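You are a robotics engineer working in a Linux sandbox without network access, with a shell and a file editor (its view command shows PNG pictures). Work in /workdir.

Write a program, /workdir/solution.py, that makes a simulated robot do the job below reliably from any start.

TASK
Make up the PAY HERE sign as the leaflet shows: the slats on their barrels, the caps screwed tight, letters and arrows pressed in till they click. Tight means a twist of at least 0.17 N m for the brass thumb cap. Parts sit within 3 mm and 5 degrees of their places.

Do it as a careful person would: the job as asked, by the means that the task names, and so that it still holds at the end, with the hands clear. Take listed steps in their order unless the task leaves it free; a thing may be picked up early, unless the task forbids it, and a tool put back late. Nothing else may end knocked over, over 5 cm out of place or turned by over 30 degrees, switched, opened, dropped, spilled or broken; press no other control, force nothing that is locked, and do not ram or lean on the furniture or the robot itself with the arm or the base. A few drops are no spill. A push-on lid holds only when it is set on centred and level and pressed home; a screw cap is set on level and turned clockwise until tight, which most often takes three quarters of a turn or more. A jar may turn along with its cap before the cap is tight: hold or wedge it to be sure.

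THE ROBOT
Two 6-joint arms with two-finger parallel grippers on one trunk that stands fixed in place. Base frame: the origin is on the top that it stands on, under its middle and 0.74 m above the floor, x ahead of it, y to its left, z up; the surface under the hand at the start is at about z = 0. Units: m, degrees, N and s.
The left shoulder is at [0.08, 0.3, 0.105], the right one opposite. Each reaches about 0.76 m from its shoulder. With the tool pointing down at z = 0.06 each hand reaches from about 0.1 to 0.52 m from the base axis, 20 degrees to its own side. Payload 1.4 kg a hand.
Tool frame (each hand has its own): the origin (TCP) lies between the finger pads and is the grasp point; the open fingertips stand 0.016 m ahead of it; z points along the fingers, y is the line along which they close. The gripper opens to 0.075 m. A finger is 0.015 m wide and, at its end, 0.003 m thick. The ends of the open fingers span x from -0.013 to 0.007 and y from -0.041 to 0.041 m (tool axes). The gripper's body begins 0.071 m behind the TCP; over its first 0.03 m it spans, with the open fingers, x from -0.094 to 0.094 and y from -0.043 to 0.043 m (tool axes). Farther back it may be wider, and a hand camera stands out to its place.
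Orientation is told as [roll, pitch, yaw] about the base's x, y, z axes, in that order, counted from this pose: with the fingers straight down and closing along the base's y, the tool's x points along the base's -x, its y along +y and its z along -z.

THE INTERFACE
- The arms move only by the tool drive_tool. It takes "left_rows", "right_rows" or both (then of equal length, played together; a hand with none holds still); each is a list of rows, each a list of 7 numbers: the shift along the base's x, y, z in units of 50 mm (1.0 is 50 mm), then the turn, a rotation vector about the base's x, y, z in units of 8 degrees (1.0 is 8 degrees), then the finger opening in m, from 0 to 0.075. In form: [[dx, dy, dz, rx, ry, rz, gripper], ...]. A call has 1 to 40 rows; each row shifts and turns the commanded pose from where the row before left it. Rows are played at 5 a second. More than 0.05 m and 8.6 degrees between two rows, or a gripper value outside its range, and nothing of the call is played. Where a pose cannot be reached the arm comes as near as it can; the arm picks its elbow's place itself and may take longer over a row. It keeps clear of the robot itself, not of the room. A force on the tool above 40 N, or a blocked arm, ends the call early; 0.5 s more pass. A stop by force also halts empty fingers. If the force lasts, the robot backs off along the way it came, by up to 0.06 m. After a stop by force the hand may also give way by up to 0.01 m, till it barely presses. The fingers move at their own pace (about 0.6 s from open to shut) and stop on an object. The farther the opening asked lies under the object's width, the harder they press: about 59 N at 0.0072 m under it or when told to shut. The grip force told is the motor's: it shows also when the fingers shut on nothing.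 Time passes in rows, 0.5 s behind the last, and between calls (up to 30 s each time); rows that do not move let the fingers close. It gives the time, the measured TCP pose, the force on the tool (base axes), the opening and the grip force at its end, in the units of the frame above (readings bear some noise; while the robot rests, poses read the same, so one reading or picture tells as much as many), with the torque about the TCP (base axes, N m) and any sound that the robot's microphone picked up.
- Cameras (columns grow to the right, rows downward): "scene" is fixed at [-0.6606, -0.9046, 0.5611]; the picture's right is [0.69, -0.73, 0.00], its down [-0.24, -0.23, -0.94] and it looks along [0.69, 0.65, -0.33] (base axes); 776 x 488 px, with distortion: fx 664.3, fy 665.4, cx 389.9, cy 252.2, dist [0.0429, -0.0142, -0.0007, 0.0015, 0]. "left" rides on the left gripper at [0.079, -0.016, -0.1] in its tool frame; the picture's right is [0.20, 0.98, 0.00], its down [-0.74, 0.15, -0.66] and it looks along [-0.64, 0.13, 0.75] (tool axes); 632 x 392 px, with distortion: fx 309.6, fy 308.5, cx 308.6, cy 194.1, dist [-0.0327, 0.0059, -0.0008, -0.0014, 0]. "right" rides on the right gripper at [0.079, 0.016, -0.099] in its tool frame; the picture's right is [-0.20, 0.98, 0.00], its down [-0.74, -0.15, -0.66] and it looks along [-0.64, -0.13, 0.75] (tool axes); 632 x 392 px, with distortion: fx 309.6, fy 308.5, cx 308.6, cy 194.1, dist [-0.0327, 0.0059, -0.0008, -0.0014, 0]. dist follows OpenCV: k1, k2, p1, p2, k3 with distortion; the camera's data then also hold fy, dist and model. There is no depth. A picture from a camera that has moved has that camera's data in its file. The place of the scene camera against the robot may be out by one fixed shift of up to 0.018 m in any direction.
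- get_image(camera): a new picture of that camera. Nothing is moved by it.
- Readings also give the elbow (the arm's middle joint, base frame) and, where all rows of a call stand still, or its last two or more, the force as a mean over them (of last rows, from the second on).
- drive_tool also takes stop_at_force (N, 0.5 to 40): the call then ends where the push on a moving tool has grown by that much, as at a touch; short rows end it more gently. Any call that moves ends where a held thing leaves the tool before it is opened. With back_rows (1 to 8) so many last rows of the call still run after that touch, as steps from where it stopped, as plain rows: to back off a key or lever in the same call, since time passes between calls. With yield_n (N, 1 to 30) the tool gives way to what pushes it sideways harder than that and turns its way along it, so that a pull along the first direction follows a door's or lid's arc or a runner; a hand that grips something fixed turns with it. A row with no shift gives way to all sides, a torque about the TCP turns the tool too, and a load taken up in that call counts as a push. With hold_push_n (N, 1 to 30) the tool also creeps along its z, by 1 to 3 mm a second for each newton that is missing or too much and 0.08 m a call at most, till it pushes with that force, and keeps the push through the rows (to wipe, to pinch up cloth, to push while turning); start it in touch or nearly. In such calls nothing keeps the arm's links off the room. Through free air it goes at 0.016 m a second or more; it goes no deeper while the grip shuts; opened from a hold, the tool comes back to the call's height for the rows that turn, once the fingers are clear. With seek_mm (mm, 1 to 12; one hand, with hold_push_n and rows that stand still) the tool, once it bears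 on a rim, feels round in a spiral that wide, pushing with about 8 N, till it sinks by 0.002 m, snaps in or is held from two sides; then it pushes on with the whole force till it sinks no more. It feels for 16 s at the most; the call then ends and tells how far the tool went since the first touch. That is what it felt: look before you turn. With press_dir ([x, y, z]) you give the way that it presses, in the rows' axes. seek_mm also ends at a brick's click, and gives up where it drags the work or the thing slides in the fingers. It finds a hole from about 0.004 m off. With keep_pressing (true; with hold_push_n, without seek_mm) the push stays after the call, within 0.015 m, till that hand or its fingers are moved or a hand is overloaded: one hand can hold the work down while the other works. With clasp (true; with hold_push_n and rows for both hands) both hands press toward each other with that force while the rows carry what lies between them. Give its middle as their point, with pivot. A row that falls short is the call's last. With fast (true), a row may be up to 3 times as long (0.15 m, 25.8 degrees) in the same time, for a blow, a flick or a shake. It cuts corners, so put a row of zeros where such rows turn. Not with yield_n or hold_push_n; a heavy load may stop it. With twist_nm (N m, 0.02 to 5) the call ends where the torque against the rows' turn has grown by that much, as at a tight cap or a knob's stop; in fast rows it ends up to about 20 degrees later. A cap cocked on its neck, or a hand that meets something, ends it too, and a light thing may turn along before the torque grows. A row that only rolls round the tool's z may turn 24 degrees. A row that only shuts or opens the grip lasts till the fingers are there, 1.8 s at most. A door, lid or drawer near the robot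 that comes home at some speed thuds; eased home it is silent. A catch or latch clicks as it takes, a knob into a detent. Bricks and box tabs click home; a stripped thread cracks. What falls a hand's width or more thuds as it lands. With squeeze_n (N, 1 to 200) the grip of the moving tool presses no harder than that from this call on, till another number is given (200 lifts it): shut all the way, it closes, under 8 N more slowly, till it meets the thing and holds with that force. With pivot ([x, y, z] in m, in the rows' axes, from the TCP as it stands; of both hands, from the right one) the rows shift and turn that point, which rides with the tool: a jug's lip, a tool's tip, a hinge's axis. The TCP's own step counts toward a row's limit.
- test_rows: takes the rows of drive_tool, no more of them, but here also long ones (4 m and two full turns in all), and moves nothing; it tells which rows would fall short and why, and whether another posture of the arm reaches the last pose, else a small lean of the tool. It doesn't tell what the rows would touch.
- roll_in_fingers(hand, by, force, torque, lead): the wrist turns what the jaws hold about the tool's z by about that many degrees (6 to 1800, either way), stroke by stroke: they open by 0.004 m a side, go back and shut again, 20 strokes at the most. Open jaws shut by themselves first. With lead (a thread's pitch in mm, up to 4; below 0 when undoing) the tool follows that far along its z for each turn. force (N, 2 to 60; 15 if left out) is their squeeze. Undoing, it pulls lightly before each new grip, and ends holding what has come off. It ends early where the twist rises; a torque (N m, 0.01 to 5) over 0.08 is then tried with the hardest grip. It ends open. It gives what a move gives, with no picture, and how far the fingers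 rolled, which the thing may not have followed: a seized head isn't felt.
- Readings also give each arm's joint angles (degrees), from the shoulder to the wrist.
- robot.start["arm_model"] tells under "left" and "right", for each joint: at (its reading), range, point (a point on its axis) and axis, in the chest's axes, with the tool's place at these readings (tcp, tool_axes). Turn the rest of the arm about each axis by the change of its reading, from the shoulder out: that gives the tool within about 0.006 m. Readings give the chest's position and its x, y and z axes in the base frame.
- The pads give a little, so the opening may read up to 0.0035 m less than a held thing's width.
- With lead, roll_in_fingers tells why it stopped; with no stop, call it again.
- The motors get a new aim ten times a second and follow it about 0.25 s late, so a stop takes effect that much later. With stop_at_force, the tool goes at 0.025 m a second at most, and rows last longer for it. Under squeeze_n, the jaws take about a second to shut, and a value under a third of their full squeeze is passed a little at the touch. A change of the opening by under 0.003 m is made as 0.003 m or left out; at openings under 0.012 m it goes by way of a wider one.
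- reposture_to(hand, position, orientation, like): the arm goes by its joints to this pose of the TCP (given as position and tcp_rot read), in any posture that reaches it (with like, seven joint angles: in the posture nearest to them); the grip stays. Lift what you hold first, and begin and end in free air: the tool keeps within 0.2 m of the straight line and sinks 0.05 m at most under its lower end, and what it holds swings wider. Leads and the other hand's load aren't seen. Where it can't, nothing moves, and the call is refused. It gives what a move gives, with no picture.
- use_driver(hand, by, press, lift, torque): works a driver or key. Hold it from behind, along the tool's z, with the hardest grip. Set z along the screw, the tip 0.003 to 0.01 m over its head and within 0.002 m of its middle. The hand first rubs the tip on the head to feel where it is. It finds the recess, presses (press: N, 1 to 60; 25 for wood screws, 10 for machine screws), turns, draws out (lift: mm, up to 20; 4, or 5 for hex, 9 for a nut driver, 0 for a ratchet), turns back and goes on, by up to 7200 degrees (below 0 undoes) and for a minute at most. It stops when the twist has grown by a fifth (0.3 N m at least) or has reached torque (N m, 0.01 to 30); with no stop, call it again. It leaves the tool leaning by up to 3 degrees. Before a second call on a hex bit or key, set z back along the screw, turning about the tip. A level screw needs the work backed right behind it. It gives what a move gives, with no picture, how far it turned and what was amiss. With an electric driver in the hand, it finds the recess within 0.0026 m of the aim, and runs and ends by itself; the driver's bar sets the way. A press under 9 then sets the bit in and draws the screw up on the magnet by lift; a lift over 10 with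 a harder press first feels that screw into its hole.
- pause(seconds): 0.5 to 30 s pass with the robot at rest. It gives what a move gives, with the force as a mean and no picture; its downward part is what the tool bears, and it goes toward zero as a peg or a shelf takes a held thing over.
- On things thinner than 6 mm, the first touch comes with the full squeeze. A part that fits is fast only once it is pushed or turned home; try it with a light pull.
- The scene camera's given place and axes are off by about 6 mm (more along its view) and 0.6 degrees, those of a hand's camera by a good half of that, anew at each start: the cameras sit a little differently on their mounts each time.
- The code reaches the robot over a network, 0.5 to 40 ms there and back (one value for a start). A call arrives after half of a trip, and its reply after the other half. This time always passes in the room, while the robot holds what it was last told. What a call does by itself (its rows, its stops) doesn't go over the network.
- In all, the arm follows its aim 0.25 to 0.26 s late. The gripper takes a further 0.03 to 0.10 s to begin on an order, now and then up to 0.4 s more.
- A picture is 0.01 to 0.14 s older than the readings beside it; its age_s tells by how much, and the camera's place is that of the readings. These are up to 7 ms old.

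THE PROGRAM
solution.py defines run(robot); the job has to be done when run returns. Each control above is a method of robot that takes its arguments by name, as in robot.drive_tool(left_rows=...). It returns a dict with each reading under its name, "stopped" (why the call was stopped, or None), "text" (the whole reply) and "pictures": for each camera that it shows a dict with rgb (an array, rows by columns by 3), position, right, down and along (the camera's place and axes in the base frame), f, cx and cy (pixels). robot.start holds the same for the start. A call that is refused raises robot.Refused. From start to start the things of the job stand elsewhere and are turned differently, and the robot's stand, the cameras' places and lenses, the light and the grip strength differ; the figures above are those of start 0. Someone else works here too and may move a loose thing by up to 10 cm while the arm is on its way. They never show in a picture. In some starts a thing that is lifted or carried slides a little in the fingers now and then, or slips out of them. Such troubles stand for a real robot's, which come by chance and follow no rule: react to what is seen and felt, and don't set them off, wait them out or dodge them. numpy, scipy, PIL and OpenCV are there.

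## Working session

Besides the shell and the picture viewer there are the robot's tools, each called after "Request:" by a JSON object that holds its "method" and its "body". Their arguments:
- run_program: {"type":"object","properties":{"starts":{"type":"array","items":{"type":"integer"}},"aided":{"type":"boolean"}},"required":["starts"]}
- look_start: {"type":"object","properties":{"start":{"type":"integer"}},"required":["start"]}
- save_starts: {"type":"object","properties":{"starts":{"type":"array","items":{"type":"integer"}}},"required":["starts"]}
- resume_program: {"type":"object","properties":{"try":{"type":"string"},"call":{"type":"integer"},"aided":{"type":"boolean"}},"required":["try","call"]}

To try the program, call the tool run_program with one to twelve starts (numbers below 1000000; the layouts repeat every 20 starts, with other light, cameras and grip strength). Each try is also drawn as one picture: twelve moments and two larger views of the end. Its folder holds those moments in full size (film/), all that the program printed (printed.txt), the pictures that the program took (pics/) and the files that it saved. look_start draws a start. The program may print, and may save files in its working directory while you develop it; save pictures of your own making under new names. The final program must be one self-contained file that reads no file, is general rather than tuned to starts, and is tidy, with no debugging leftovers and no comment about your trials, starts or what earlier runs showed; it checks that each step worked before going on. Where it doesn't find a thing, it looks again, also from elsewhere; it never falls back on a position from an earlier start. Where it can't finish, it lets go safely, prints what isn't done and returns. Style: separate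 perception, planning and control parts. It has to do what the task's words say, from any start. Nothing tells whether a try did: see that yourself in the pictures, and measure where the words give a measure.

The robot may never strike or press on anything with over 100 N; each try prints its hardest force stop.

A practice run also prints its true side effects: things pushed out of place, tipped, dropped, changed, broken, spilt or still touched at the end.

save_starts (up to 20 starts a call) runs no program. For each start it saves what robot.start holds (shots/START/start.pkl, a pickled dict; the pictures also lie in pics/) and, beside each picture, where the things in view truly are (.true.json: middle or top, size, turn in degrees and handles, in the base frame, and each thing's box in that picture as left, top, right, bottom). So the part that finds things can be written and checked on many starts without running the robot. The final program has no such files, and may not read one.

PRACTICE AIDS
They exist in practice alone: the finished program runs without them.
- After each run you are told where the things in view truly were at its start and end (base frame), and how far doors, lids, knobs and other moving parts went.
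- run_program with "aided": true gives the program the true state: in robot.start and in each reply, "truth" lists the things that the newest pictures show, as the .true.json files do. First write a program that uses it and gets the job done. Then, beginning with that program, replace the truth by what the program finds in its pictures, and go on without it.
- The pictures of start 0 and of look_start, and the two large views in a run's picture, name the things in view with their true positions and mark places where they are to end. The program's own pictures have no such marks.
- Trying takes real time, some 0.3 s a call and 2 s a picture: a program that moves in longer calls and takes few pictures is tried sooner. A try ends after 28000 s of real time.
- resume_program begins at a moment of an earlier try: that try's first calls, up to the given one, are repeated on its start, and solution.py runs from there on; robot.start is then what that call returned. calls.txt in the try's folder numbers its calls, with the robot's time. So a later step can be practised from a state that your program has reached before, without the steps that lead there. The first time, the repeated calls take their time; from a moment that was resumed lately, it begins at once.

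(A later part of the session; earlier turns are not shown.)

```bash
cd /workdir && cat src/50_finding.py
```

```text
# =====================================================================
# Perception: finding things without knowing where they are
# =====================================================================

def disc(diameter):
    size = int(diameter) // 2 * 2 + 1
    return cv2.getStructuringElement(cv2.MORPH_ELLIPSE, (size, size))


@dataclass
class Grid:
    """A level raster; rows run along x and columns along y."""
    corner: np.ndarray
    shape: tuple
    pace: float

    def points(self, z):
        cells = np.moveaxis(np.indices(self.shape), 0, -1) * self.pace + self.corner
        return np.dstack([cells, np.full(self.shape, z)])

    def cells(self, points):
        return np.round((np.asarray(points)[..., :2] - self.corner) / self.pace).astype(int)

    def value(self, image, points):
        cells = np.clip(self.cells(np.nan_to_num(points)), 0, np.array(self.shape) - 1)
        return image[cells[..., 0], cells[..., 1]]

    def hull(self, points, margin=0.0):
        """The mask of the cells under the points' hull."""
        mask = np.zeros(self.shape, np.uint8)
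        outline = cv2.convexHull(self.cells(points)[:, ::-1].astype(np.int32))
        cv2.fillConvexPoly(mask, outline, 1)
        cv2.polylines(mask, [outline], True, 1, int(2 * margin / self.pace) + 1)
        return mask > 0


BENCH = Grid(np.array([-0.15, -0.9]), (240, 450), 0.004)
FINE = Grid(BENCH.corner, (480, 900), 0.002)


def steep(view, points):
    """Which points the camera looks down on, from not too far."""
    sight = view.camera[:3, 3] - points
    return (sight[..., 2] > 0.5 * norm(sight)) & (norm(sight) < 0.55)


def from_above(view, image, grid, z, cover):
    """The image laid out on the grid at the height z, and where it is known."""
    points = grid.points(z)
    inside = apply(inv(view.camera), points)
    return view.sample(image, view.project(inside)), view.shows(cover, inside) & steep(view, points)


def table_colour(views):
    """The commonest pale colour ahead of the robot."""
    ahead = Grid(np.array([0.1, -0.5]), (40, 100), 0.01)
    colours = np.vstack([colour[known] for colour, known in (
        from_above(view, view.rgb, ahead, 0, view.cover(grow=6)) for view in views)]).astype(np.float32) + 1
    pale = colours[colours.max(axis=1) < 1.45 * colours.min(axis=1)]
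    return np.median(pale[pale[:, 1] > 0.7 * np.percentile(pale[:, 1], 75)], axis=0)


def dark_spots(view, cover, z):
    """Where on a top at the height z there are small black discs."""
    red = view.colours(0.7)[..., 0]
    around = cv2.morphologyEx(red, cv2.MORPH_OPEN, disc(3))
    around = cv2.morphologyEx(around, cv2.MORPH_CLOSE, disc(np.clip(4.5 / (view.camera[2, 3] - z), 11, 41)))
    dark = ((red < 0.62 * around) & (around > 0.35)).astype(np.uint8)
    _, _, stats, centres = cv2.connectedComponentsWithStats(dark)
    width, height, area = stats[1:, 2:].T
    good = (area >= 4) & (area > 0.5 * width * height) & (width < 2.5 * height) & (height < 2.5 * width)
    if not good.any():
        return np.zeros((0, 2))
    points = view.ground(centres[1:][good], z)
    return points[steep(view, points) & view.shows(cover, apply(inv(view.camera), points)), :2]


def slat_guesses(slat, spots, count=3):
    """Poses that lay the slat's holes on the most spots, each as x, y, yaw and scale."""
    holes = np.vstack([peg_holes(slat), [(-STUD_X, 0), (STUD_X, 0)]]) @ (1, 1j)
    spots = spots[:90] @ (1, 1j)
    a, b = np.triu_indices(len(holes), 1)
    i, j = np.nonzero(np.abs(np.abs(spots[:, None] - spots) - 0.11) < 0.06)
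    factor = (spots[j] - spots[i])[:, None] / (holes[b] - holes[a])
    pair, model = np.nonzero(np.abs(np.abs(factor) - 1) < 0.08)
    factor = factor[pair, model]
    origin = spots[i[pair]] - factor * holes[a[model]]
    if not len(origin):
        return []
    laid = origin[:, None] + factor[:, None] * holes
    miss, nearest = cKDTree(np.c_[spots.real, spots.imag]).query(np.dstack([laid.real, laid.imag]),
                                                                 distance_upper_bound=0.003)
    merit = np.clip(1 - (miss / 0.004) ** 2, 0, 1).sum(axis=1)
    guesses = []
    while len(guesses) < count and merit.max() > 4.2:
        best = np.argmax(merit)
        met = np.isfinite(miss[best])
        turned, middle = np.polyfit(holes[met], spots[nearest[best, met]], 1)
        guesses.append((middle.real, middle.imag, np.angle(turned), abs(turned)))
        merit[(np.abs(origin - middle) < 0.01) & (np.abs(factor - turned) < 0.2)] = merit[best] = 0
    return guesses


def find_slat(view, slat, cover, z=SLAT_SIZE[2]):
    """The slat's fit in this picture, found by the pattern of its holes."""
    eye = view.camera[:3, 3]
    for x, y, yaw, scale in slat_guesses(slat, dark_spots(view, cover, z)):
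        T = flat(*(eye + (np.array([x, y, z]) - eye) / scale), yaw)
        fit = fit_edges(view, functools.partial(model_edges, slat), inv(view.camera) @ T, spread(5, 10, 4, 3), cover,
                        (4, 3, 2, 1.5, 1.5))
        if fit and fit.found > 0.7 and fit.shown > 0.3:
            return fit
    return None


def plate_guess(views):
    """The rough pose of the biggest green patch, with its far side as the top."""
    votes = np.zeros(BENCH.shape)
    for view in views:
        colour, known = from_above(view, view.colours(1.5), BENCH, PLATE_SIZE[2], view.cover())
        green = (colour[..., 1] > 1.25 * colour[..., 0]) & (colour[..., 1] > 0.2)
        votes += known * np.where(green, 1, -0.6)
    patch = cv2.morphologyEx((votes > 0).astype(np.uint8), cv2.MORPH_OPEN, np.ones((2, 2), np.uint8))
    count, labels, stats, _ = cv2.connectedComponentsWithStats(cv2.morphologyEx(patch, cv2.MORPH_CLOSE, disc(5)))
    if count < 2:
        return None
    points = BENCH.points(0)[labels == 1 + np.argmax(stats[1:, cv2.CC_STAT_AREA])][:, :2]
    middle, size, angle = cv2.minAreaRect(points.astype(np.float32))
    if abs(max(size) - PLATE_SIZE[0]) > 0.04 or abs(min(size) - PLATE_SIZE[1]) > 0.04:
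        return None
    yaw = angle * DEG + (np.pi / 2 if size[0] < size[1] else 0)
    return flat(*middle, PLATE_SIZE[2], yaw % np.pi - np.pi)


def leaflet_pose(grey):
    """Where the leaflet stands, told by its foot: a long dark line between the table and the paler paper."""
    along = np.linspace(-0.5, 0.5, 40) * (LEAFLET_WIDTH - 0.02)
    ends = [(x, side * (LEAFLET_WIDTH / 2 + inward), -np.sign(inward) / 12) for x in (0.012, 0.02, 0.028)
            for side in (-1, 1) for inward in (-0.02, -0.012, 0.016, 0.024)]
    pattern = np.array([(x, y, weight / 40) for y in along for x, weight in ((-0.016, 0.6), (-0.004, -2), (0.012, 1.4))] + ends)
    middles = Grid(np.array([0.35, -0.4]), (90, 200), BENCH.pace).points(0)[..., :2].reshape(-1, 2)
    best = (0.15, None)
    for yaw in np.arange(-12, 12.1, 1) * DEG:
        score = BENCH.value(grey, middles[:, None] + pattern[:, :2] @ rz(yaw)[:2, :2].T) @ pattern[:, 2]
        if score.max() > best[0]:
            best = (score.max(), flat(*middles[np.argmax(score)], 0, yaw))
    return best[1]


def leaflet_edges(eye):
    """The leaflet's two sides: of its flat foot if seen from outside, else of its leaning sheet."""
    sides = []
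    for side in (-1, 1):
        corner = np.array([0, side * LEAFLET_WIDTH / 2, 0])
        way = (1, 0, 0) if (eye - corner)[1] * side > 0 else (np.sin(LEAFLET_LEAN), 0, np.cos(LEAFLET_LEAN))
        sides.append(line_edges(corner, corner + 0.1 * np.array(way), (0, side, 0), 0.004, LIGHT_FALLS))
    return Edges.join(sides)


def centred_leaflet(views, T):
    """The leaflet's pose, shifted along its foot till its sides meet the pictures'."""
    shifts = np.arange(-0.02, 0.0201, 0.001)
    scores = np.zeros(len(shifts))
    for view in views:
        cover = view.cover()
        for k, shift in enumerate(shifts):
            X = inv(view.camera) @ T @ flat(0, shift, 0)
            edges = leaflet_edges(inv(X)[:3, 3])
            seen = view.shows(cover, apply(X, edges.points))
            scores[k] += np.sum(seen * np.tanh(view.change(*view.trace(edges, X), edges.mix) / 5))
    return T @ flat(0, shifts[np.argmax(np.convolve(scores, np.ones(3), "same"))], 0)


def fixed_heights(views, flat_things):
    """The height map of what stands on the bench and is no part: boxes, leaflet, letter holder and the robot's feet."""
    total, seen, brown = np.zeros(BENCH.shape), np.zeros(BENCH.shape), np.ones(BENCH.shape, bool)
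    for view in views:
        colour, known = from_above(view, view.colours(1.0), BENCH, 0, view.cover(grow=6))
        total, seen = total + known * colour[..., 1], seen + known
        brown &= ~known | (colour[..., 0] > 1.3 * colour[..., 2])
    taken = np.any([BENCH.hull(points, 0.016) for points in flat_things], axis=0)
    brown = cv2.morphologyEx((brown & (seen > 0) & ~taken).astype(np.uint8), cv2.MORPH_CLOSE, disc(3))
    count, labels = cv2.connectedComponents(cv2.morphologyEx(brown, cv2.MORPH_OPEN, np.ones((2, 2), np.uint8)))
    spots = np.vstack([dark_spots(view, view.cover(), PEGBOARD_HEIGHT) for view in views])
    holes = np.bincount(BENCH.value(labels, spots), minlength=count)
    cells = BENCH.points(0)
    heights = np.zeros(BENCH.shape)
    for label in range(1, count):
        patch = cells[labels == label][:, :2].astype(np.float32)
        area = len(patch) * BENCH.pace ** 2
        if holes[label] > 12 and 0.02 < area < 0.05:
            heights[BENCH.hull(cv2.boxPoints(cv2.minAreaRect(patch)))] = PEGBOARD_HEIGHT
        elif area > 0.003:
            heights[BENCH.hull(patch) if area < 0.07 else labels == label] = BOX_HEIGHT
    grey = np.where((seen > 0) & ~taken & (heights == 0), total / np.maximum(seen, 1), 1.0)
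    leaflet = leaflet_pose(np.clip(grey, 0.55, 1.4))
    cells = FINE.points(0)
    heights = BENCH.value(heights, cells).astype(np.float32)
    if leaflet is not None:
        behind, aside, _ = np.moveaxis(apply(inv(centred_leaflet(views, leaflet)), cells), -1, 0)
        under = (behind > -0.004) & (np.abs(aside) < LEAFLET_WIDTH / 2 + 0.001)
        heights[under] = np.minimum(0.02 + behind[under] / np.tan(LEAFLET_LEAN), 0.35)
    for hand in HANDS:
        offset = cells - BASE[hand]
        heights[(np.abs(offset[..., 0]) < 0.04) & (np.abs(offset[..., 1]) < 0.105)] = 0.004
        heights[norm(offset[..., :2]) < 0.045] = 0.16
    heights[norm(cells[..., :2]) < 0.056] = 0.04
    heights[(cells[..., 0] < 0) & (np.abs(cells[..., 1]) < 0.03)] = 0.06
    return heights


def part_tint(colour, kind):
    """How much each pixel has the colour of this kind of part."""
    red, green, blue = np.moveaxis(colour, -1, 0) + 0.03
    if kind in BRASS:
        return (np.minimum(red, green) - blue) / (green + blue)
    return (red - green) / (red + green) if kind == "arrow" else blue / 2


def part_seeds(view, cover):
    """Points where the picture has a small white, red or brass patch, each with the kinds it may be."""
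    colour = view.colours(1.0)
    per_metre = view.focal[0] / max(view.camera[2, 3] - 0.02, 0.1)
    white = tuple(kind for kind in LETTERS if kind != "arrow")
    seeds = []
    for kinds, width, least, contrast in ((white, 0.022, 0.8, 0.085), (("arrow",), 0.045, 0.6, 0.1), (BRASS, 0.042, 0.6, 0.11)):
        tint = part_tint(colour, kinds[0])
        size = int(width * per_metre)
        patches = cv2.morphologyEx(tint, cv2.MORPH_TOPHAT, np.ones((size, size), np.uint8)) > contrast
        patches &= (cover < HIDDEN) & (tint > {white: 0.5, ("arrow",): 0.19, BRASS: 0.17}[kinds])
        patches = cv2.morphologyEx(patches.astype(np.uint8), cv2.MORPH_OPEN, disc(0.0035 * per_metre))
        _, _, stats, centres = cv2.connectedComponentsWithStats(patches)
        centres = centres[1:][stats[1:, cv2.CC_STAT_AREA] > least * 1e-4 * per_metre ** 2]
        points = view.ground(centres, 0.016) if len(centres) else []
        seeds += [(point, kinds) for point in points if steep(view, point)]
    return seeds


STENCIL, STENCIL_YAWS = Grid(np.full(2, -0.030), (41, 41), 0.0015), np.arange(0, 360, 7.5) * DEG


@functools.lru_cache(maxsize=None)
def stencils(kind):
    """For each yaw, +1 inside the letter and -1 in a band around it."""
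    fine = Grid(STENCIL.corner - 0.0005, (123, 123), 0.0005)
    result = []
    for yaw in STENCIL_YAWS:
        shape = np.zeros(fine.shape, np.uint8)
        cv2.fillPoly(shape, [fine.cells(ring @ rz(yaw)[:2, :2].T)[:, ::-1].astype(np.int32) for ring in OUTLINES[kind]], 1)
        signed = 2.0 * shape - cv2.dilate(shape, disc(17))
        result.append(cv2.resize(signed, STENCIL.shape, interpolation=cv2.INTER_AREA).ravel())
    return np.array(result, np.float32)


def letter_guesses(view, point, kinds, z, count=3):
    """The kinds, places and yaws whose stencils agree best with the picture round this point."""
    patch = Grid(point[:2] + STENCIL.corner - 10 * STENCIL.pace, (61, 61), STENCIL.pace)
    tint = view.sample(part_tint(view.colours(0.8), kinds[0]), view.pixels(patch.points(z)))
    windows = np.lib.stride_tricks.sliding_window_view(tint, STENCIL.shape).reshape(21 * 21, -1).T
    guesses = []
    for kind in kinds:
        signed = stencils(kind)
        weight = np.abs(signed) / np.abs(signed).sum(axis=1, keepdims=True)
        centred = np.sign(signed) - np.sum(weight * np.sign(signed), axis=1, keepdims=True)
        variance = (weight @ windows ** 2 - (weight @ windows) ** 2 + 1e-4) * np.sum(weight * centred ** 2, axis=1)[:, None]
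        agreement = (weight * centred) @ windows / np.sqrt(variance)
        for _ in range(2):
            turned, window = np.unravel_index(np.argmax(agreement), agreement.shape)
            middle = point[:2] + (np.array(divmod(window, 21)) - 10) * STENCIL.pace
            guesses.append((float(agreement.max()), kind, *middle, STENCIL_YAWS[turned]))
            agreement[np.abs(wrap(STENCIL_YAWS - STENCIL_YAWS[turned])) < 40 * DEG] = -1
    guesses.sort(reverse=True)
    return [guess[1:] for guess in guesses[:count] if guess[0] > max(0.5, guesses[0][0] - 0.12)]


def measure(view, kind, guess, cover, shift=0.003, turned=6 * DEG, sigma=None):
    """The pose and fit of a part that lies near the pose guess."""
    edges_from = functools.partial(model_edges, kind)
    expected = inv(view.camera) @ guess
    pace = max(1.3 * norm(expected[:3, 3]) / view.focal[0], shift / 10)
    yaws = (0,) if kind in BRASS else np.linspace(-turned, turned, 2 * int(turned / (3 * DEG)) + 1)
    start, _ = best_match(view, edges_from, inv(view.camera) @ jiggled(guess, shift, pace, yaws), cover)
    if sigma is None:
        sigma = spread(5, 0.6, 3 if kind in LEAN else 0.7, 8)
    fit = fit_edges(view, edges_from, start, sigma, cover, (3, 2, 1.5))
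    return (view.camera @ fit.X, fit) if fit else (guess, None)


def quality(fit):
    if fit is None:
        return 0.0
    return fit.found * min(1.0, 0.1 + fit.shown) - 0.3 * max(0.0, fit.scatter - 0.2) - min(0.1, 0.002 * fit.strain)


PAD_MIDDLE = pose(None, (0, 0, 0.011))


def in_fingers(view, kind, last, anchor, firm=True):
    """How a held part sits in the tool's axes, and whether it has slid from the pose anchor; None if it is not seen."""
    edges_from, cover, camera = functools.partial(outline_edges, kind), view.cover(grow=2), inv(view.mount)

    def fit_from(start, prior, sigma):
        lever = adjoint(inv(prior) @ PAD_MIDDLE) * np.r_[sigma[:3] * MM, sigma[3:] * DEG]
        return fit_edges(view, edges_from, camera @ start, lever @ lever.T, cover, (6, 4, 3, 2, 1.5), camera @ prior)

    def merit(fit):
        return fit.found - 0.003 * fit.strain if fit and fit.found > 0.5 else -1

    loose = np.array([3, 0.4, 3, 0.6, 6, 0.8] if firm else [3, 1.5, 3, 6, 6, 6])
    steady = fit_from(last, anchor, np.array([1, 0.4, 0.6, 0.6, 1.5 if kind in SLATS + tuple(LEAN) else 0.7, 0.8]) if firm else loose)
    slid = None
    if merit(steady) < 0.88:
        swings = np.linspace(-1, 1, 13) * (9 if kind in SLATS else 24) * DEG
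        slides = np.array([pose(ry(swing), (x * MM, 0, z * MM)) for x in range(-9, 10) for swing in swings for z in range(-6, 7, 2)])
        start = inv(camera) @ best_match(view, edges_from, camera @ PAD_MIDDLE @ slides @ inv(PAD_MIDDLE) @ last, cover)[0]
        slid = fit_from(start, blend(start, last, 0.3), loose)
    log('    in_fingers', kind, *[f and (round(f.found, 2), round(f.strain)) for f in (steady, slid)], slid and mm(difference(PAD_MIDDLE, view.mount @ slid.X @ inv(last) @ PAD_MIDDLE)))  #D
    if merit(slid) > max(merit(steady) + 0.15, 0.6):
        return view.mount @ slid.X, True
    return (view.mount @ steady.X, False) if merit(steady) > 0.3 else None
```

```bash
cd /workdir && cat src/55_world.py
```

```text
# =====================================================================
# Perception: the state of the bench
# =====================================================================

@dataclass(eq=False)
class Slot:
    """A part's place in the finished sign, given in the axes of the plate or of a slat."""
    kind: str
    carrier: str
    offset: np.ndarray
    done: bool = False


@dataclass(eq=False)
class Part:
    kind: str
    pose: np.ndarray
    quality: float = 1.0


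def sign_steps():
    """The places of the sign, step by step in the leaflet's order."""
    return [[Slot("barrel", "plate", flat(*stud, BARREL_HEIGHT)) for stud in STUDS],
            [Slot(slat, "plate", flat(0, ROW_Y[slat], SLAT_TOP)) for slat in SLATS],
            [Slot("cap", "plate", flat(*stud, SLAT_TOP + CAP_HEIGHT)) for stud in STUDS],
            *([Slot(kind, slat, flat(letter_x(slat, i), 0, LETTER_BODY)) for i, kind in enumerate(ROWS[slat])]
              for slat in SLATS)]


SPOTS = Grid(np.array([-0.09, -0.81]), (28, 55), 0.03).points(0.01).reshape(-1, 3)
SPOTS = SPOTS[np.min([norm(SPOTS - base) for base in BASE.values()], axis=0) < 0.64]


def clearness(view, camera, cover):
    """How well each spot of the bench would show, from 0 to 1, if this view's camera had that pose."""
    inside = apply(inv(camera), SPOTS)
    free = (view.sample(cover, view.project(inside), cv2.INTER_NEAREST, HIDDEN) < HIDDEN) & (inside[:, 2] > 0.02)
    return free * (camera[2, 3] > 0.55 * norm(inside)) * np.clip((0.55 - norm(inside)) / 0.2, 0, 1)


class World:
    def __init__(self):
        self.estimator = Estimator()
        self.steps = sign_steps()
        self.slots = sum(self.steps, [])
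        self.loose = []                     # small parts that lie about
        self.astray = set(LANDMARKS)        # landmarks that are in the fingers or have to be looked for
        self.seen, self.lost = set(), set()  # landmarks that the last picture showed, or should have shown
        self.doubt = np.ones(len(SPOTS))    # for each spot, how likely it hides something
        self.fixed = np.zeros(FINE.shape, np.float32)
        self.white, self.last_view = {}, {}

    # ----- what is where

    def place_of(self, slot):
        return self.estimator.poses[slot.carrier] @ slot.offset

    def landmarks(self):
        return [name for name in LANDMARKS if name not in self.astray]

    def sign(self):
        """The landmarks that are one piece with the plate."""
        return ["plate"] + [slot.kind for slot in self.slots if slot.done and slot.kind in SLATS]

    def studs(self):
        return [apply(self.estimator.poses["plate"],
                      np.vstack([at_height(circle(STUD_RADIUS, 8, stud), z) for z in (0, STUD_LENGTH)]))
                for stud in STUDS if "plate" in self.estimator.poses]

    def bodies(self, without=None):
        """Clouds of points round everything that belongs to the job."""
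        things = [(name, self.estimator.poses[name]) for name in self.landmarks() if name != getattr(without, "kind", None)]
        things += [(part.kind, part.pose) for part in self.loose if part is not without]
        things += [(slot.kind, self.place_of(slot)) for slot in self.slots if slot.done and slot.kind not in SLATS]
        return [apply(T, corners(kind)) for kind, T in things] + self.studs()

    def heights(self, without=None):
        heights = self.fixed.copy()
        for body in self.bodies(without):
            area = FINE.hull(body)
            heights[area] = np.maximum(heights[area], body[:, 2].max())
        return heights

    def stock(self):
        """The parts that are known to lie about."""
        return self.loose + [Part(name, self.estimator.poses[name]) for name in self.landmarks() if name not in self.sign()]

    def missing(self):
        """The kinds of which too few have been found."""
        wanted = Counter(slot.kind for slot in self.slots if not slot.done)
        return set(wanted - Counter(part.kind for part in self.stock())) | (self.astray & {"plate"})

    def floor(self, x, y, without=None):
        """The height of the top at this place, and whether it has holes for pegs."""
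        floor = float(FINE.value(self.fixed, (x, y)))
        floor = floor if floor < PEGBOARD_HEIGHT + 0.001 else 0.0
        holed = floor > PEGBOARD_HEIGHT - 0.001
        for name in set(self.landmarks()) - {without}:
            T = self.estimator.poses[name]
            if np.all(np.abs(apply(inv(T), (x, y, 0))[:2]) < footprint(name).max(axis=0)) and T[2, 3] > floor:
                floor, holed = T[2, 3], name in SLATS
        return floor, holed

    def rests(self, kind, x, y, yaw):
        """The poses in which a part may lie at this place."""
        floor, holed = self.floor(x, y, kind)
        poses = [resting(kind, x, y, yaw, floor)]
        if kind in LEAN:
            poses.append(flat(x, y, floor + HEIGHT[kind], yaw))
        if holed and kind in LETTERS:
            poses.append(flat(x, y, floor + LETTER_BODY, yaw))
        return [moved(T, (x - T[0, 3], y - T[1, 3], 0)) for T in poses]

    def heights_in(self, slot, T):
        """How high a part with the pose T stands over its seat, at each of its holes or pegs."""
        points = [(-STUD_X, 0), (STUD_X, 0)] if slot.kind in SLATS else PEGS.get(slot.kind, [(0, 0)])
        return apply(inv(self.place_of(slot)) @ T, at_height(points, 0))[:, 2]

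    def sits_in(self, slot, T):
        """Whether a part with the pose T has gone onto the studs or into the holes of this slot."""
        T_in_slot = inv(self.place_of(slot)) @ T
        order = {"H": 2, "barrel": 360, "cap": 360}.get(slot.kind, 1)
        return (norm(T_in_slot[:2, 3]) < 0.0035 and abs(wrap(yaw_of(T_in_slot) * order)) < order * 5 * DEG
                and np.all(np.abs(self.heights_in(slot, T)) < LEAD_IN[slot.kind] - 0.0015))

    # ----- changes

    def remove(self, part):
        if part.kind in LANDMARKS:
            self.astray.add(part.kind)
        elif part in self.loose:
            self.loose.remove(part)

    def add(self, part):
        if part.kind in SLATS:
            self.estimator.put(part.kind, part.pose, spread(2, 2, 0.6, 1))
            self.astray.discard(part.kind)
        else:
            self.loose.append(part)

    def fill(self, slot, part):
        slot.done = True
        if part in self.loose:
            self.loose.remove(part)

    def mislay(self, part, where):
        """Notes that a thing has to be looked for, most likely near this point."""
        self.remove(part)
        self.doubt += 0.1 + 6 * np.exp(-0.5 * (norm(SPOTS[:, :2] - where[:2]) / 0.08) ** 2)

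    # ----- plate and slats

    def set_out(self, views):
        """Learns the arms' errors and the whole bench from the first pictures."""
        estimator = self.estimator
        for hand in HANDS:
            self.white[hand] = table_colour([view for view in views if view.hand == hand])
        for view in views:
            view.white, self.last_view[view.hand] = self.white[view.hand], view
            estimator.admit(view)
            self.check_mount(view)
            for slat in SLATS:
                self.find_slat(view, slat)
        self.find_plate(views)
        for view in views:
            estimator.admit(view)
            self.track(view, set(self.landmarks()) & {"plate"})
        self.fixed = fixed_heights(views, [apply(estimator.poses[name], corners(name)) for name in self.landmarks()])
        for view in views:
            self.spot_parts(view)

    def check_mount(self, view):
        X, covariance = self.estimator.expect(view, None)
        fit = fit_edges(view, functools.partial(finger_edges, opening=view.opening), X, covariance,
                        np.full(view.rgb.shape[:2], -1, np.float32), (10, 6, 3, 2, 1.5))
        if fit and fit.found > 0.88:
            self.estimator.observe(view, None, replace(fit, weight=fit.weight / 3, misfit=fit.misfit / 3))

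    def find_slat(self, view, slat):
        fit = find_slat(view, slat, view.cover())
        if fit is None:
            return False
        if slat in self.astray or self.estimator.surprise(view, slat, fit) > 80:
            T = view.camera @ fit.X
            self.estimator.put(slat, flat(*T[:2, 3], SLAT_SIZE[2], yaw_of(T)), spread(50, 0.1, 0.03, 10))
            self.astray.discard(slat)
        self.estimator.observe(view, slat, fit)
        return True

    def find_plate(self, views):
        guess = plate_guess(views)
        if guess is None:
            return
        marks = [sum(best_match(view, lambda eye: PLATE_MARKS, inv(view.camera) @ jiggled(T, 0.008, 0.001), view.cover())[1] ** 3
                     for view in views) for T in (guess, guess @ pose(rz(np.pi)))]
        self.estimator.put("plate", guess @ pose(rz(np.pi * (marks[1] > 1.5 * marks[0]))), spread(0, 0.1, 0.03, 0))
        for slot in self.slots:
            if slot.kind in self.sign():
                self.estimator.put(slot.kind, self.place_of(slot), spread(0.7, 0.3, 0.1, 0.3))
        self.estimator.loosen(self.sign(), spread(5, 0, 0, 1.5))
        self.astray.discard("plate")

    def edges_of(self, name, eye):
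        """The edges of a landmark, with those of the letters on it."""
        letters = [model_edges(slot.kind, apply(inv(slot.offset), eye)).placed(slot.offset)[::3]
                   for slot in self.slots if slot.done and slot.carrier == name and slot.kind in LETTERS]
        return Edges.join([model_edges(name, eye)] + letters)

    def track(self, view, names, held=()):
        """Fits the landmarks where they are expected."""
        cover = view.cover(self.bodies() + list(held), grow=4)
        self.seen, self.lost = set(), set()
        for name in sorted(names, key=lambda name: name == "plate"):
            edges_from = functools.partial(self.edges_of, name)
            X, covariance = self.estimator.expect(view, name)
            sure = np.sqrt(np.trace(covariance[:3, :3])) < 0.003
            fit = fit_edges(view, edges_from, X, covariance, cover, (4, 3, 2, 1.5) if sure else (8, 6, 4, 3, 2, 1.5))
            if fit is None or fit.count / max(fit.found, 0.01) < 25 and fit.shown < 0.2:
                continue
            if fit.found < 0.7:
                wide = fit_edges(view, edges_from, X, covariance + np.diag(spread(6, 0, 0, 1.7) ** 2), cover,
                                 (14, 10, 7, 4, 3, 2, 1.5))
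                fit = wide if wide and wide.found > max(0.7, fit.found + 0.15) else fit
            surprise = self.estimator.surprise(view, name, fit)
            log('  track', name, (round(fit.found, 2), round(fit.shown, 2), fit.count), 'sur', round(surprise))  #D
            log_fit(view, name, fit.X)  #D
            if fit.found < (0.5 if name == "plate" and surprise < 30 else 0.7):
                self.lost.add(name)
                continue
            if surprise > 50:
                self.estimator.loosen(self.sign() if name in self.sign() else [name], spread(10, 0.5, 0.2, 3))
            self.estimator.observe(view, name, fit)
            self.seen.add(name)

    def take_in(self, view, held=()):
        """Takes up a new picture; held are clouds of points in the tool's axes."""
        view.white, self.last_view[view.hand] = self.white[view.hand], view
        self.estimator.admit(view)
        self.track(view, self.landmarks(), [apply(view.tool, points) for points in held])

    # ----- small parts

    def find_again(self, view, part):
        """Measures a part anew; if it is gone, notes what else the picture shows."""
        if part.kind in SLATS:
            found = part.kind in self.seen or self.find_slat(view, part.kind)
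            T = self.estimator.poses[part.kind]
        else:
            lifted = part.kind == "cap" and self.floor(*part.pose[:2, 3])[1]
            T, fit = measure(view, part.kind, part.pose, view.cover(self.bodies(without=part)), 0.005,
                             sigma=spread(1, 3, 1, 8) if lifted else None)
            found = fit is not None and fit.found > 0.6
            log('    measured', part.kind, fit and (round(fit.found, 2), round(fit.shown, 2), round(fit.strain)), mm(difference(part.pose, T)))  #D
            fit and log_fit(view, part.kind, fit.X)  #D
        if not found:
            self.mislay(part, part.pose[:3, 3])
            self.spot_parts(view)
            return False
        stayed = gap(T, part.pose) < 0.012
        part.pose = T @ pose(rz(yaw_of(part.pose) - yaw_of(T))) if part.kind in BRASS else T
        return stayed

    def identify(self, view, point, kinds, cover):
        """The part that explains the patch at this point best."""
        if kinds == BRASS:
            guesses = [(kind, *view.ground(view.pixels(point), HEIGHT[kind] * 0.6 + self.floor(*point[:2])[0])[0, :2], 0.0)
                       for kind in kinds]
        else:
            z = self.rests("E", *point[:2], 0)[-1][2, 3]
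            point = view.ground(view.pixels(point), z)[0]
            guesses = [(*guess, z) for guess in letter_guesses(view, point, kinds, z)]
        best = None
        for kind, x, y, yaw, *z in guesses:
            for guess in self.rests(kind, x, y, yaw):
                if z:
                    guess[:3, 3] = view.ground(view.pixels(np.array([x, y, *z])), guess[2, 3])[0]
                T, fit = measure(view, kind, guess, cover, 0.006 if kind in BRASS else 0.003)
                if fit and (best is None or quality(fit) > best.quality):
                    best = Part(kind, T, quality(fit))
        return best

    def spot_parts(self, view):
        """Adds the loose parts that this picture shows."""
        self.doubt *= 1 - 0.85 * clearness(view, view.camera, view.cover(grow=15))
        cover = view.cover(self.studs())
        mounted = [self.place_of(slot) for slot in self.slots if slot.done and slot.kind not in SLATS]
        for point, kinds in part_seeds(view, cover):
            known = [part for part in self.loose if norm(part.pose[:2, 3] - point[:2]) < 0.022 and part.kind in kinds]
            if FINE.value(self.fixed, point) > 0.03 or any(part.quality > 0.96 for part in known):
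                continue
            part = self.identify(view, point, kinds, cover)
            if part is None or part.quality < 0.66:
                continue
            if any(gap(T, part.pose) < 0.015 and part.pose[2, 3] < T[2, 3] + 0.02 for T in mounted):
                continue
            rivals = [other for other in self.loose if gap(other.pose, part.pose) < 0.018]
            if all(part.quality > other.quality for other in rivals):
                self.loose = [other for other in self.loose if other not in rivals] + [part]
```

```bash
cd /workdir && cat src/60_planning.py src/70_arms.py
```

```text
# =====================================================================
# Planning: grasps, places to set a part down, and ways through the air
# =====================================================================

# Where a part can be pinched: x, y (mm), the direction away from the camera (degrees), width (mm), cost.
PINCHES = {
    "E": [(-1, 0, 0, 44, 0), (-1, 0, 180, 44, 0), (-1.5, 0, 90, 25.8, 0.5), (-1.5, 0, -90, 25.8, 0.5)],
    "H": [(0, 0, 90, 32.6, 0), (0, 0, -90, 32.6, 0), (11, 0, 0, 44, 0.5), (-11, 0, 180, 44, 0.5)],
    "P": [(-9, 0, 0, 44, 0), (-9, 0, 180, 44, 0), (0, 8, 90, 32, 0.7), (0, 8, -90, 32, 0.7)],
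    "R": [(-10, 0, 0, 44, 0), (-10, 0, 180, 44, 0), (-0.7, 8.5, 90, 32.2, 0.7), (-0.7, 8.5, -90, 32.2, 0.7)],
    "A": [(6.5, 0, 0, 44, 0), (-6.5, 0, 180, 44, 0)],
    "Y": [(0, -12, -90, 10.3, 0.5), (6, 0, 0, 44, 0), (-6, 0, 180, 44, 0)],
    "arrow": [(0, 9, 90, 12.4, 0), (0, 0, 0, 44, 1), (0, 0, 180, 44, 1)],
    "barrel": [(0, 0, heading, 20, 0) for heading in range(0, 360, 15)],
    "cap": [(0, 0, heading, 25, 0) for heading in range(0, 360, 15)],
    **{slat: [(0, 0, 0, 56, 0), (0, 0, 180, 56, 0)] for slat in SLATS},
}
# Pinches that are good enough to fetch a part, but not to fit it.
ROUGH_PINCHES = {
    "A": [(1.6 * s, -16.6, heading * s, 36.7, 1) for s in (-1, 1) for heading in (73, -107)],
    "Y": [(0, -17, 90, 10.3, 1)],
    "arrow": [(0, 15, -90, 12.4, 1)] + [(7 * s, -9.8, heading * s, 26.3, 1) for s in (-1, 1) for heading in (130, -50)],
}
PINCH_DEPTH = {"barrel": 0.013, "cap": 0.0105}
LIFT = 0.022
REGRASP_COST = 9.0
PARKED = np.array([55, -5, 115, 75, 0, 0]) * DEG
SURVEY = np.array([(swing, 6, 99, 81, -40, -75) for swing in (65, 35, 5, -20, -45)] + [(-40, 0, 100, 78, 0, 0)]
                  + [(swing, 4, 101, 81, 40, 85) for swing in (-70, -45, -20, 5, 30, 58)]) * DEG
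LOOKOUTS = np.array([(swing, *reach, sway, roll) for swing in range(-100, 101, 20)
                     for reach in ((-14, 114, 80), (4, 98, 80), (22, 78, 83), (40, 54, 85))
                     for sway in (-35, 0, 35) for roll in (-110, -55, 0, 55, 110)]) * DEG


def mirrored(hand, q):
    return q * (SIDE[hand], 1, 1, 1, SIDE[hand], SIDE[hand])


@dataclass(eq=False)
class Grasp:
    offset: np.ndarray   # the tool in the part's axes
    width: float
    opening: float
    tilt: float          # about the line along which the fingers close
    cost: float
    square: bool         # whether the pads lie flat on the part from the first
    settled: np.ndarray  # the offset once the squeeze has turned the part flat to the pads


@dataclass(eq=False)
class Carry:
    """One trip of a part, to its slot or to a place from where it is easier to take."""
    cost: float
    hand: str
    grasp: Grasp
    goal: np.ndarray
    final: bool


def pinch_grasp(kind, pinch, tilt, lean=0, askew=0, square=True):
    """The grasp with the tool tilted in its fingers' plane, leaning across it and turned askew; None if too shallow."""
    x, y, heading, width, cost = pinch
    cost += abs(tilt) / 8 + (tilt / 20) ** 2 + abs(lean) / 5 + (lean / 12) ** 2 + abs(askew) / 8
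    tilt, lean, askew, width = tilt * DEG, lean * DEG, askew * DEG, width * MM
    opening = min(MAX_OPENING, round(width + (0.012 if lean else 0.014) + 0.012 * abs(askew), 3))
    slope = width / 2 * abs(np.tan(lean))
    depth = min(PINCH_DEPTH.get(kind, 0.009) + slope, HEIGHT[kind] - 0.001 - (opening / 2 + 0.002) * abs(np.sin(lean)))
    depth -= 0.005 * abs(np.sin(tilt))
    if depth + 0.004 * abs(np.sin(tilt)) - slope < 0.003:
        return None
    offset, settled = (pose(rz(heading * DEG + share * askew) @ rx(share * lean) @ ry(-tilt) @ DOWN, (x * MM, y * MM, -depth))
                       @ pose(None, (0, 0, -FINGERTIP)) for share in (1, 0))
    return Grasp(offset, width, opening, tilt, cost, square and not (lean or askew), settled)


@functools.lru_cache(maxsize=None)
def grasps(kind):
    return [pinch_grasp(kind, pinch, tilt) for pinch in PINCHES[kind] for tilt in (0, 10, 20, 30, 38, -12, -24)]


@functools.lru_cache(maxsize=None)
def rough_grasps(kind):
    pinches = [(pinch, True) for pinch in PINCHES[kind]] + [(pinch, False) for pinch in ROUGH_PINCHES.get(kind, ())]
    ways = list(itertools.product((0, 10, 20, 30, 38, -12, -24, -32, -39), (0,) if kind in SLATS else range(-35, 36, 7),
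                                  (0, -14, 14) if kind in LETTERS else (0,)))
    return list(filter(None, (pinch_grasp(kind, pinch, *way, square) for pinch, square in pinches for way in ways)))


@functools.lru_cache(maxsize=None)
def gripper_points(hand, opening):
    """Points on the outside of the gripper, its camera and the wrist, in the tool's axes."""
    edges = [FINGER_OUTER, FINGER_FRONT, np.vstack([FINGER_BACK, (-0.094, 0.01, -0.071)]),
             np.array([(-5.6, 2, 15.8), (-28, 6, -13), (-50, 18, -52)]) * MM]
    line = np.vstack([np.linspace(a, b, 5)[:-1] for edge in edges for a, b in zip(edge, edge[1:])])
    cube = np.array(list(itertools.product((-1, 1), repeat=3)))
    body = [(x, y, z) for x in (-0.094, -0.045, 0.012) for y in (-0.05, 0, 0.05) for z in (-0.071, -0.11)]
    wrist = [(x, y, z) for x in (-0.085, -0.005) for y in (-0.04, 0.04) for z in (-0.16, -0.22)]
    return np.vstack([finger_points(line, -1, opening), finger_points(line, 1, opening), body, wrist,
                      CAMERA_MOUNT[hand][:3, 3] + (0.006, 0, -0.006) + 0.02 * cube])


def skin(kind):
    """Points all over a part's underside."""
    outline = footprint(kind)
    if kind in SLATS:
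        outline = np.array([(x, y) for x in np.linspace(-0.15, 0.15, 21) for y in (-0.028, 0, 0.028)])
    return at_height(np.vstack([outline, (0, 0)]), -HEIGHT[kind])


class Obstacles:
    """The bench's height map, grown by a few margins."""
    CORE, TIGHT, NEAR, WIDE = -0.002, 0.002, 0.006, 0.014

    def __init__(self, heights):
        self.grown = {margin: (cv2.dilate if margin > 0 else cv2.erode)(heights, disc(2 * abs(margin) / FINE.pace + 1.5))
                      for margin in (self.CORE, self.TIGHT, self.NEAR, self.WIDE)}

    def room(self, points, margin):
        """The least height of a cloud of points, or of each of many, over the grown map."""
        return np.min(points[..., 2] - FINE.value(self.grown[margin], points), axis=-1)

    def crowding(self, points):
        core, tight = (np.clip(-self.room(points, margin), 0, 0.02) for margin in (self.CORE, self.TIGHT))
        return ((core > 0) * 12 + core * 1500 + (tight > 0) * 7 + tight * 300
                + (self.room(points, self.NEAR) < -0.001) * 2.0 + (self.room(points, self.WIDE) < -0.001) * 0.7)


class Planner:
    def __init__(self, world):
        self.world, self.estimator = world, world.estimator
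        self.failures = []   # tool poses that did not work, with their hands

    def slack(self, hand, T):
        """How far the joints stay from their limits at these tool poses; negative if out of reach."""
        q = self.estimator.joints(hand, T)
        return np.nan_to_num(np.minimum(q - JOINT_LOW, JOINT_HIGH - q).min(axis=-1), nan=-1.0)

    def visit_cost(self, hand, poses, options, obstacles, rise=LIFT):
        """For each of a part's poses and each grasp, the cost of bringing the tool there from above."""
        tools = poses[:, None] @ np.array([grasp.offset for grasp in options])
        slack = np.minimum(self.slack(hand, tools), self.slack(hand, raised(tools, rise)))
        cost = np.where(slack > 1.5 * DEG, 2 * np.exp(-slack / (5 * DEG)), np.inf)
        openings = np.array([grasp.opening for grasp in options])
        for opening in np.unique(openings):
            chosen = np.isfinite(cost) & (openings == opening)
            if chosen.any():
                low = tools[chosen]
                room = np.minimum(*(body_room(hand, self.estimator.joints(hand, T), opening) for T in (low, raised(low, rise))))
                cost[chosen] += np.where(room > -0.004, 6 * np.exp(-np.maximum(room, -0.004) / 0.005), np.inf)
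                cost[chosen] += obstacles.crowding(apply(low, gripper_points(hand, opening)))
        for failed in (T for other, T in self.failures if other == hand):
            alike = np.einsum("...ij,ij", tools[..., :3, :3], failed[:3, :3]) > 1 + 2 * np.cos(22 * DEG)
            cost += 7 * (alike & (norm(tools[..., :3, 3] - failed[:3, 3]) < 0.02))
        return cost

    def allows(self, hand, tools, opening, obstacles, margin=Obstacles.TIGHT, room=0.0):
        """Whether the tool can have these poses without meeting anything."""
        return ((self.slack(hand, tools) > 1.5 * DEG) & (body_room(hand, self.estimator.joints(hand, tools), opening) > 0.003)
                & (obstacles.room(apply(tools, gripper_points(hand, opening)), margin) > room))

    def taking_cost(self, hand, poses, options, obstacles):
        return self.visit_cost(hand, poses, options, obstacles) + [grasp.cost for grasp in options]

    def fitting_cost(self, hand, slot, obstacles):
        """The poses in which a part fills its slot, and for each of them and each grasp the cost of fitting it."""
        turns = np.arange(0, 360, 15) if slot.kind in BRASS else (0, 180) if slot.kind == "H" else (0,)
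        seats = self.world.place_of(slot) @ pose(rz(np.array(turns) * DEG))
        cost = self.visit_cost(hand, seats, grasps(slot.kind), obstacles, LEAD_IN[slot.kind] + 0.008)
        if slot.kind == "cap":   # leave room for a first stroke
            cost = cost + np.minimum(np.roll(cost, 7, axis=0), 3)
        tilts = np.abs([grasp.tilt for grasp in grasps(slot.kind)])
        return seats, cost + np.where(tilts > (0 if slot.kind == "cap" else 21 * DEG), np.inf, tilts / (4 * DEG))

    def resting_places(self, kind, obstacles):
        """The poses in which a part can be set down on a free, level top between the arms."""
        poses = []
        for x, y in itertools.product(np.arange(0.09, 0.47, 0.02), np.arange(-0.44, 0.45, 0.02)):
            floor = self.world.floor(x, y)[0]
            if kind in SLATS or (floor == 0 and abs(y) < 0.3 or abs(floor - PLATE_SIZE[2]) < 0.002) and (
                    obstacles.room(at_height(circle(0.018 if kind in BRASS else 0.028, 12, (x, y)), floor),
                                   obstacles.NEAR) > -0.002
                    and obstacles.room(np.array([[x, y, floor]]), obstacles.WIDE) > -0.002):
                poses += [flat(x, y, floor + HEIGHT[kind], yaw * DEG) for yaw in range(0, 360, 15 if kind in SLATS else 30)]
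        poses = np.array(poses).reshape(-1, 4, 4)
        if kind in SLATS:
            underside = apply(poses, skin(kind))
            level = np.abs(FINE.value(obstacles.grown[obstacles.TIGHT], underside) - underside[..., 2]) < 0.002
            poses = poses[(obstacles.room(underside, obstacles.NEAR) > -0.002) & level[:, 15:48].all(axis=1)]
        return poses

    def direct_carry(self, part, slot, obstacles):
        options, plans = grasps(part.kind), []
        for hand in HANDS:
            seats, cost = self.fitting_cost(hand, slot, obstacles)
            cost = cost + self.taking_cost(hand, part.pose[None], options, obstacles)
            seat, k = np.unravel_index(np.argmin(cost), cost.shape)
            plans.append(Carry(cost[seat, k], hand, options[k], seats[seat], True))
        return min(plans, key=lambda plan: plan.cost)

    def onward_cost(self, part, places, slot, obstacles):
        """For each place, what it costs to take the part by way of it to its slot."""
        same = 12 if slot.kind in BRASS else 1   # a round part's turn makes no difference
        costs = [self.taking_cost(hand, places[::same], grasps(slot.kind), obstacles)
                 + self.fitting_cost(hand, slot, obstacles)[1].min(axis=0) for hand in HANDS]
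        distance = norm(places[:, :2, 3] - self.world.place_of(slot)[:2, 3])
        return (np.minimum(np.repeat(np.min(costs, axis=(0, 2)), same), 30 + 50 * distance)
                + 2 * norm(places[:, :2, 3] - part.pose[:2, 3]))

    def staged_carry(self, part, slot, obstacles):
        """The best trip to a resting place on the way to the slot."""
        places = self.resting_places(part.kind, obstacles)
        plans = [Carry(np.inf, None, None, None, False)]
        if not len(places):
            return plans[0]
        onward = self.onward_cost(part, places, slot, obstacles) + REGRASP_COST
        for hand in HANDS:
            taking = self.taking_cost(hand, part.pose[None], rough_grasps(part.kind), obstacles)[0]
            best = [k for k in np.argsort(taking)[:10] if np.isfinite(taking[k])]
            if best:
                options = [rough_grasps(part.kind)[k] for k in best]
                settled = [replace(grasp, offset=grasp.settled) for grasp in options]
                cost = taking[best] + self.visit_cost(hand, places, settled, obstacles) + onward[:, None]
                place, k = np.unravel_index(np.argmin(cost), cost.shape)
                plans.append(Carry(cost[place, k], hand, options[k], places[place], False))
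        return min(plans, key=lambda plan: plan.cost)

    def resting_place(self, hand, part, grasp, slot):
        """Where to set down a part that is held with this grasp."""
        obstacles = Obstacles(self.world.heights())
        places = self.resting_places(part.kind, obstacles)
        if not len(places):
            return part.pose
        cost = self.visit_cost(hand, places, [grasp], obstacles)[:, 0] + self.onward_cost(part, places, slot, obstacles)
        return places[np.argmin(cost)] if np.isfinite(cost.min()) else part.pose

    def next_carry(self, slots):
        """The easiest trip of any part toward any of these slots, as part, slot and carry; None if there is none."""
        plans = []
        for part in self.world.stock():
            fitting = [slot for slot in slots if slot.kind == part.kind]
            obstacles = Obstacles(self.world.heights(without=part)) if fitting else None
            for slot in fitting:
                carry = self.direct_carry(part, slot, obstacles)
                in_the_way = any(other is not part and gap(other.pose, carry.goal) < 0.03 for other in self.world.loose)
                plans.append((carry.cost + 2 * gap(part.pose, carry.goal) + 30 * in_the_way, part, slot, carry))
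        if plans and min(plan[0] for plan in plans) > REGRASP_COST:
            for part, slot in {part: slot for _, part, slot, _ in plans}.items():
                carry = self.staged_carry(part, slot, Obstacles(self.world.heights(without=part)))
                plans.append((carry.cost, part, slot, carry))
        plans = [plan for plan in plans if np.isfinite(plan[0])]
        return min(plans, key=lambda plan: plan[0])[1:] if plans else None

    def stroke(self, hand, seat, grasp):
        """The least and the greatest angle to which a cap can be turned from the pose seat with this grasp."""
        angles = np.arange(-250, 251, 5) * DEG
        free = self.allows(hand, seat @ pose(rz(angles)) @ grasp.offset, grasp.opening, Obstacles(self.world.heights()))
        return (np.max(angles[~free & (angles < 0)], initial=angles[0]) + 7 * DEG,
                np.min(angles[~free & (angles > 0)], initial=angles[-1]) - 7 * DEG)

    def next_lookout(self, hand_in_use):
        """The hand and the joint readings from which most is to be found; None if all has been looked at."""
        obstacles, best = Obstacles(self.world.heights()), (1.5, None)
        for hand in HANDS:
            view = self.world.last_view[hand]
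            tools, cover = self.estimator.tool(hand, LOOKOUTS, 0), view.cover(grow=15)
            free = self.allows(hand, tools, 0.03, obstacles, obstacles.WIDE, 0.05) & (tools[:, 1, 3] * SIDE[hand] > -0.1)
            for q, tool in zip(LOOKOUTS[free], tools[free]):
                gain = self.world.doubt @ clearness(view, tool @ view.mount, cover) * (1 if hand == hand_in_use else 0.7)
                best = max(best, (gain, (hand, q)), key=lambda choice: choice[0])
        return best[1]

    def reachable_above(self, hand, T, rise, opening):
        """A pose over T, drawn back toward the arm's base as far as the joints ask."""
        inward = (BASE[hand] - T[:3, 3]) * (1, 1, 0)
        inward /= norm(inward)
        poses = np.array([pose(turn(np.cross((0, 0, 1), inward) * lean) @ T[:3, :3], T[:3, 3] + rise * (inward * back + (0, 0, 1)))
                          for lean, back in itertools.product(np.arange(0, 31, 3) * DEG, (0, 0.3, 0.6, -0.4))])
        free = self.allows(hand, poses, round(opening, 3), Obstacles(self.world.heights()), Obstacles.NEAR, 0.005)
        return poses[np.argmax(free)] if free.any() else raised(T, LIFT)

    def route(self, hand, start, goal, opening, load=()):
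        """Joint readings to pass through, so that the hand and the points of its load stay clear on the way."""
        obstacles = Obstacles(self.world.heights())
        points = np.vstack([gripper_points(hand, round(opening, 2)), *load])

        def drawn_in(q, share, swung, aside):
            return q + share * (np.r_[q[0] * (1 - swung) + aside * DEG, np.array([-8, 108, 80]) * DEG, q[4:]] - q)

        @functools.lru_cache(maxsize=None)
        def room(a, b):
            q = np.linspace(a, b, int(np.abs(np.subtract(a, b)).max() / (2 * DEG)) + 2)
            reached = apply(self.estimator.tool(hand, q, 0), points)
            return np.stack([obstacles.room(reached, obstacles.WIDE), obstacles.room(reached, obstacles.TIGHT),
                             body_room(hand, q, opening, load)], axis=-1)

        ends = [(share, 0, 0) for share in (0, 0.15, 0.3, 0.5, 0.75, 1)] + [(share, 0.6, 0) for share in (0.3, 0.6, 1)]
        ends += [(share, 0, aside) for share in (0.55, 0.9) for aside in (-28, -14, 14, 28)]
        best = (-np.inf, [goal])
        for up, down in sorted(itertools.product(ends, ends), key=lambda pair: np.abs(pair).sum()):
            way = list(dict.fromkeys(map(tuple, (start, drawn_in(start, *up), drawn_in(goal, *down), goal))))
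            if len(way) < 2:
                break
            rooms = np.concatenate([room(a, b) for a, b in zip(way, way[1:])])
            growth = np.array([0.003, 0.003, 0.001]) * (np.arange(len(rooms))[:, None] - 1)
            wanted = np.minimum((0.016, 0.016, 0.012), np.minimum(rooms[0] + growth, rooms[-1] + growth[::-1]))
            spare = np.sum(np.clip((rooms - wanted).min(axis=0), -0.05, 0) * (0.2, 1, 1))
            if spare > best[0] + 0.0005:
                best = (spare, [np.array(q) for q in way[1:]])
            if spare >= 0:
                break
        log('route', hand, 'spare', best[0] * 1000) if -1 < best[0] < 0 else None  #D
        return best[1]


# =====================================================================
# Control: moving an arm
# =====================================================================

ROW_SHIFT, ROW_TURN = 0.05, 8 * DEG


class Setback(Exception):
    """A step did not work; the bench has to be looked at again."""


class Arm:
    """One arm. Poses given to it and told by it are true ones, as the estimator has them."""

    def __init__(self, robot, hand, estimator):
        self.robot, self.hand, self.estimator = robot, hand, estimator
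        self.lag, self.q = 0.0, None
        self.note(robot.start)
        self.origin = self.read   # what the tool would read if nothing held it back
        self.asked_opening = min(self.opening, MAX_OPENING)
        self.clicked = False

    def note(self, reply):
        roll, pitch, yaw = np.array(reply[f"{self.hand}_tcp_rot"]) * DEG
        self.read = pose(rz(yaw) @ ry(pitch) @ rx(roll) @ DOWN, reply[f"{self.hand}_position"])
        self.opening = reply[f"{self.hand}_width"]
        self.force = np.array(reply[f"{self.hand}_ft_force"])
        self.moment = np.array(reply[f"{self.hand}_moment"])
        self.follow(inverse(self.hand, self.read))
        return reply

    def follow(self, q):
        """Keeps track of the side of its play that the base joint is on."""
        if self.q is not None:
            self.lag = float(np.clip(self.lag + (q[0] - self.q[0]) / USUAL_PLAY, -1, 1))
        self.q = q

    @property
    def pose(self):
        return self.estimator.tool(self.hand, self.q, self.lag)

    def picture(self):
        view = View(self.hand, self.robot.get_image(camera=self.hand)["pictures"][self.hand], self.opening, self.lag)
        self.q = view.q
        return view

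    def drive(self, path, opening=None, hold=0, pushing=False, **options):
        """Plays a list of poses, given as they will read, and tells why it was stopped, if it was.

        The soft arm rests a little off its command. In free air the next move makes up for that; when it is
        pushing against something, it does not."""
        if opening is not None:
            self.asked_opening = float(np.clip(opening, 0, MAX_OPENING))
        rows, last = [], self.origin
        for T in path:
            shift, rotation = T[:3, 3] - last[:3, 3], turn_vector(T[:3, :3] @ last[:3, :3].T)
            count = int(max(norm(shift) / ROW_SHIFT, norm(rotation) / ROW_TURN) * 1.02) + 1
            rows += [[*map(float, np.r_[shift / ROW_SHIFT, rotation / ROW_TURN] / count), self.asked_opening]] * count
            last = T
        rows += [[0, 0, 0, 0, 0, 0, self.asked_opening]] * hold
        for first in range(0, len(rows), 40):
            reply = self.note(self.robot.drive_tool(**{f"{self.hand}_rows": rows[first:first + 40]}, **options))
            self.clicked |= "snap" in reply.get("heard", "")
            stopped = reply["stopped"] or ("out of reach" if "out of reach" in reply["text"] else None)
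            log('    SAID', said(reply)) if said(reply) else None  #D
            if stopped:
                break
        self.origin = last if pushing and not stopped else self.read
        if stopped and "left the tool" in stopped:
            raise Setback("the part slipped out of the fingers")
        return stopped

    def swing(self, *goals, opening=None, pace=0.04):
        """Goes through joint readings, each leg a straight line in the joints' space."""
        path, start = [], self.q
        for goal in goals:
            probes = [forward(self.hand, q) for q in np.linspace(start, goal, 9)]
            steps = np.array([difference(a, b) for a, b in zip(probes, probes[1:])])
            count = int(8 * max(norm(steps[:, :3]).max() / pace, norm(steps[:, 3:]).max() / ROW_TURN * 1.05)) + 1
            path += [forward(self.hand, q) for q in np.linspace(start, goal, count + 1)[1:]]
            start = goal
        return self.drive(path, opening, hold=1)

    def reading_for(self, T):
        """The pose that the tool will read when it truly has the pose T, as far as the joints allow."""
        q = self.estimator.joints(self.hand, T, self.lag)
        if not np.all(np.isfinite(q)):
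            return self.read
        lag = np.clip(self.lag + (q[0] - self.q[0]) / (2 * USUAL_PLAY), -1, 1)
        q = self.estimator.joints(self.hand, T, lag)
        return forward(self.hand, np.clip(q, JOINT_LOW, JOINT_HIGH))

    def go(self, *goals, pace=0.015, opening=None, hold=1, **options):
        """Goes through these poses in straight lines, by at most pace a row."""
        path, start = [], self.pose @ inv(self.read) @ self.origin
        for goal in goals:
            way = difference(start, goal)
            count = int(max(norm(way[:3]) / pace, norm(way[3:]) / (7 * DEG))) + 1
            path += [self.reading_for(blend(start, goal, k / count)) for k in range(1, count + 1)]
            start = goal
        return self.drive(path, opening, hold, **options)

    def settle(self, T, within=0.0008, tries=3):
        for _ in range(tries):
            miss = difference(self.pose, T)
            if norm(miss[:3]) < within and norm(miss[3:]) < 1.0 * DEG or self.go(T):
                break

    def press(self, force, rows):
        """Creeps straight down till the tool pushes with this force."""
        self.drive([], hold=rows, hold_push_n=force, press_dir=[0, 0, -1])

    def grip(self, opening):
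        self.drive([], opening, hold=1, pushing=self.origin is not self.read)
```

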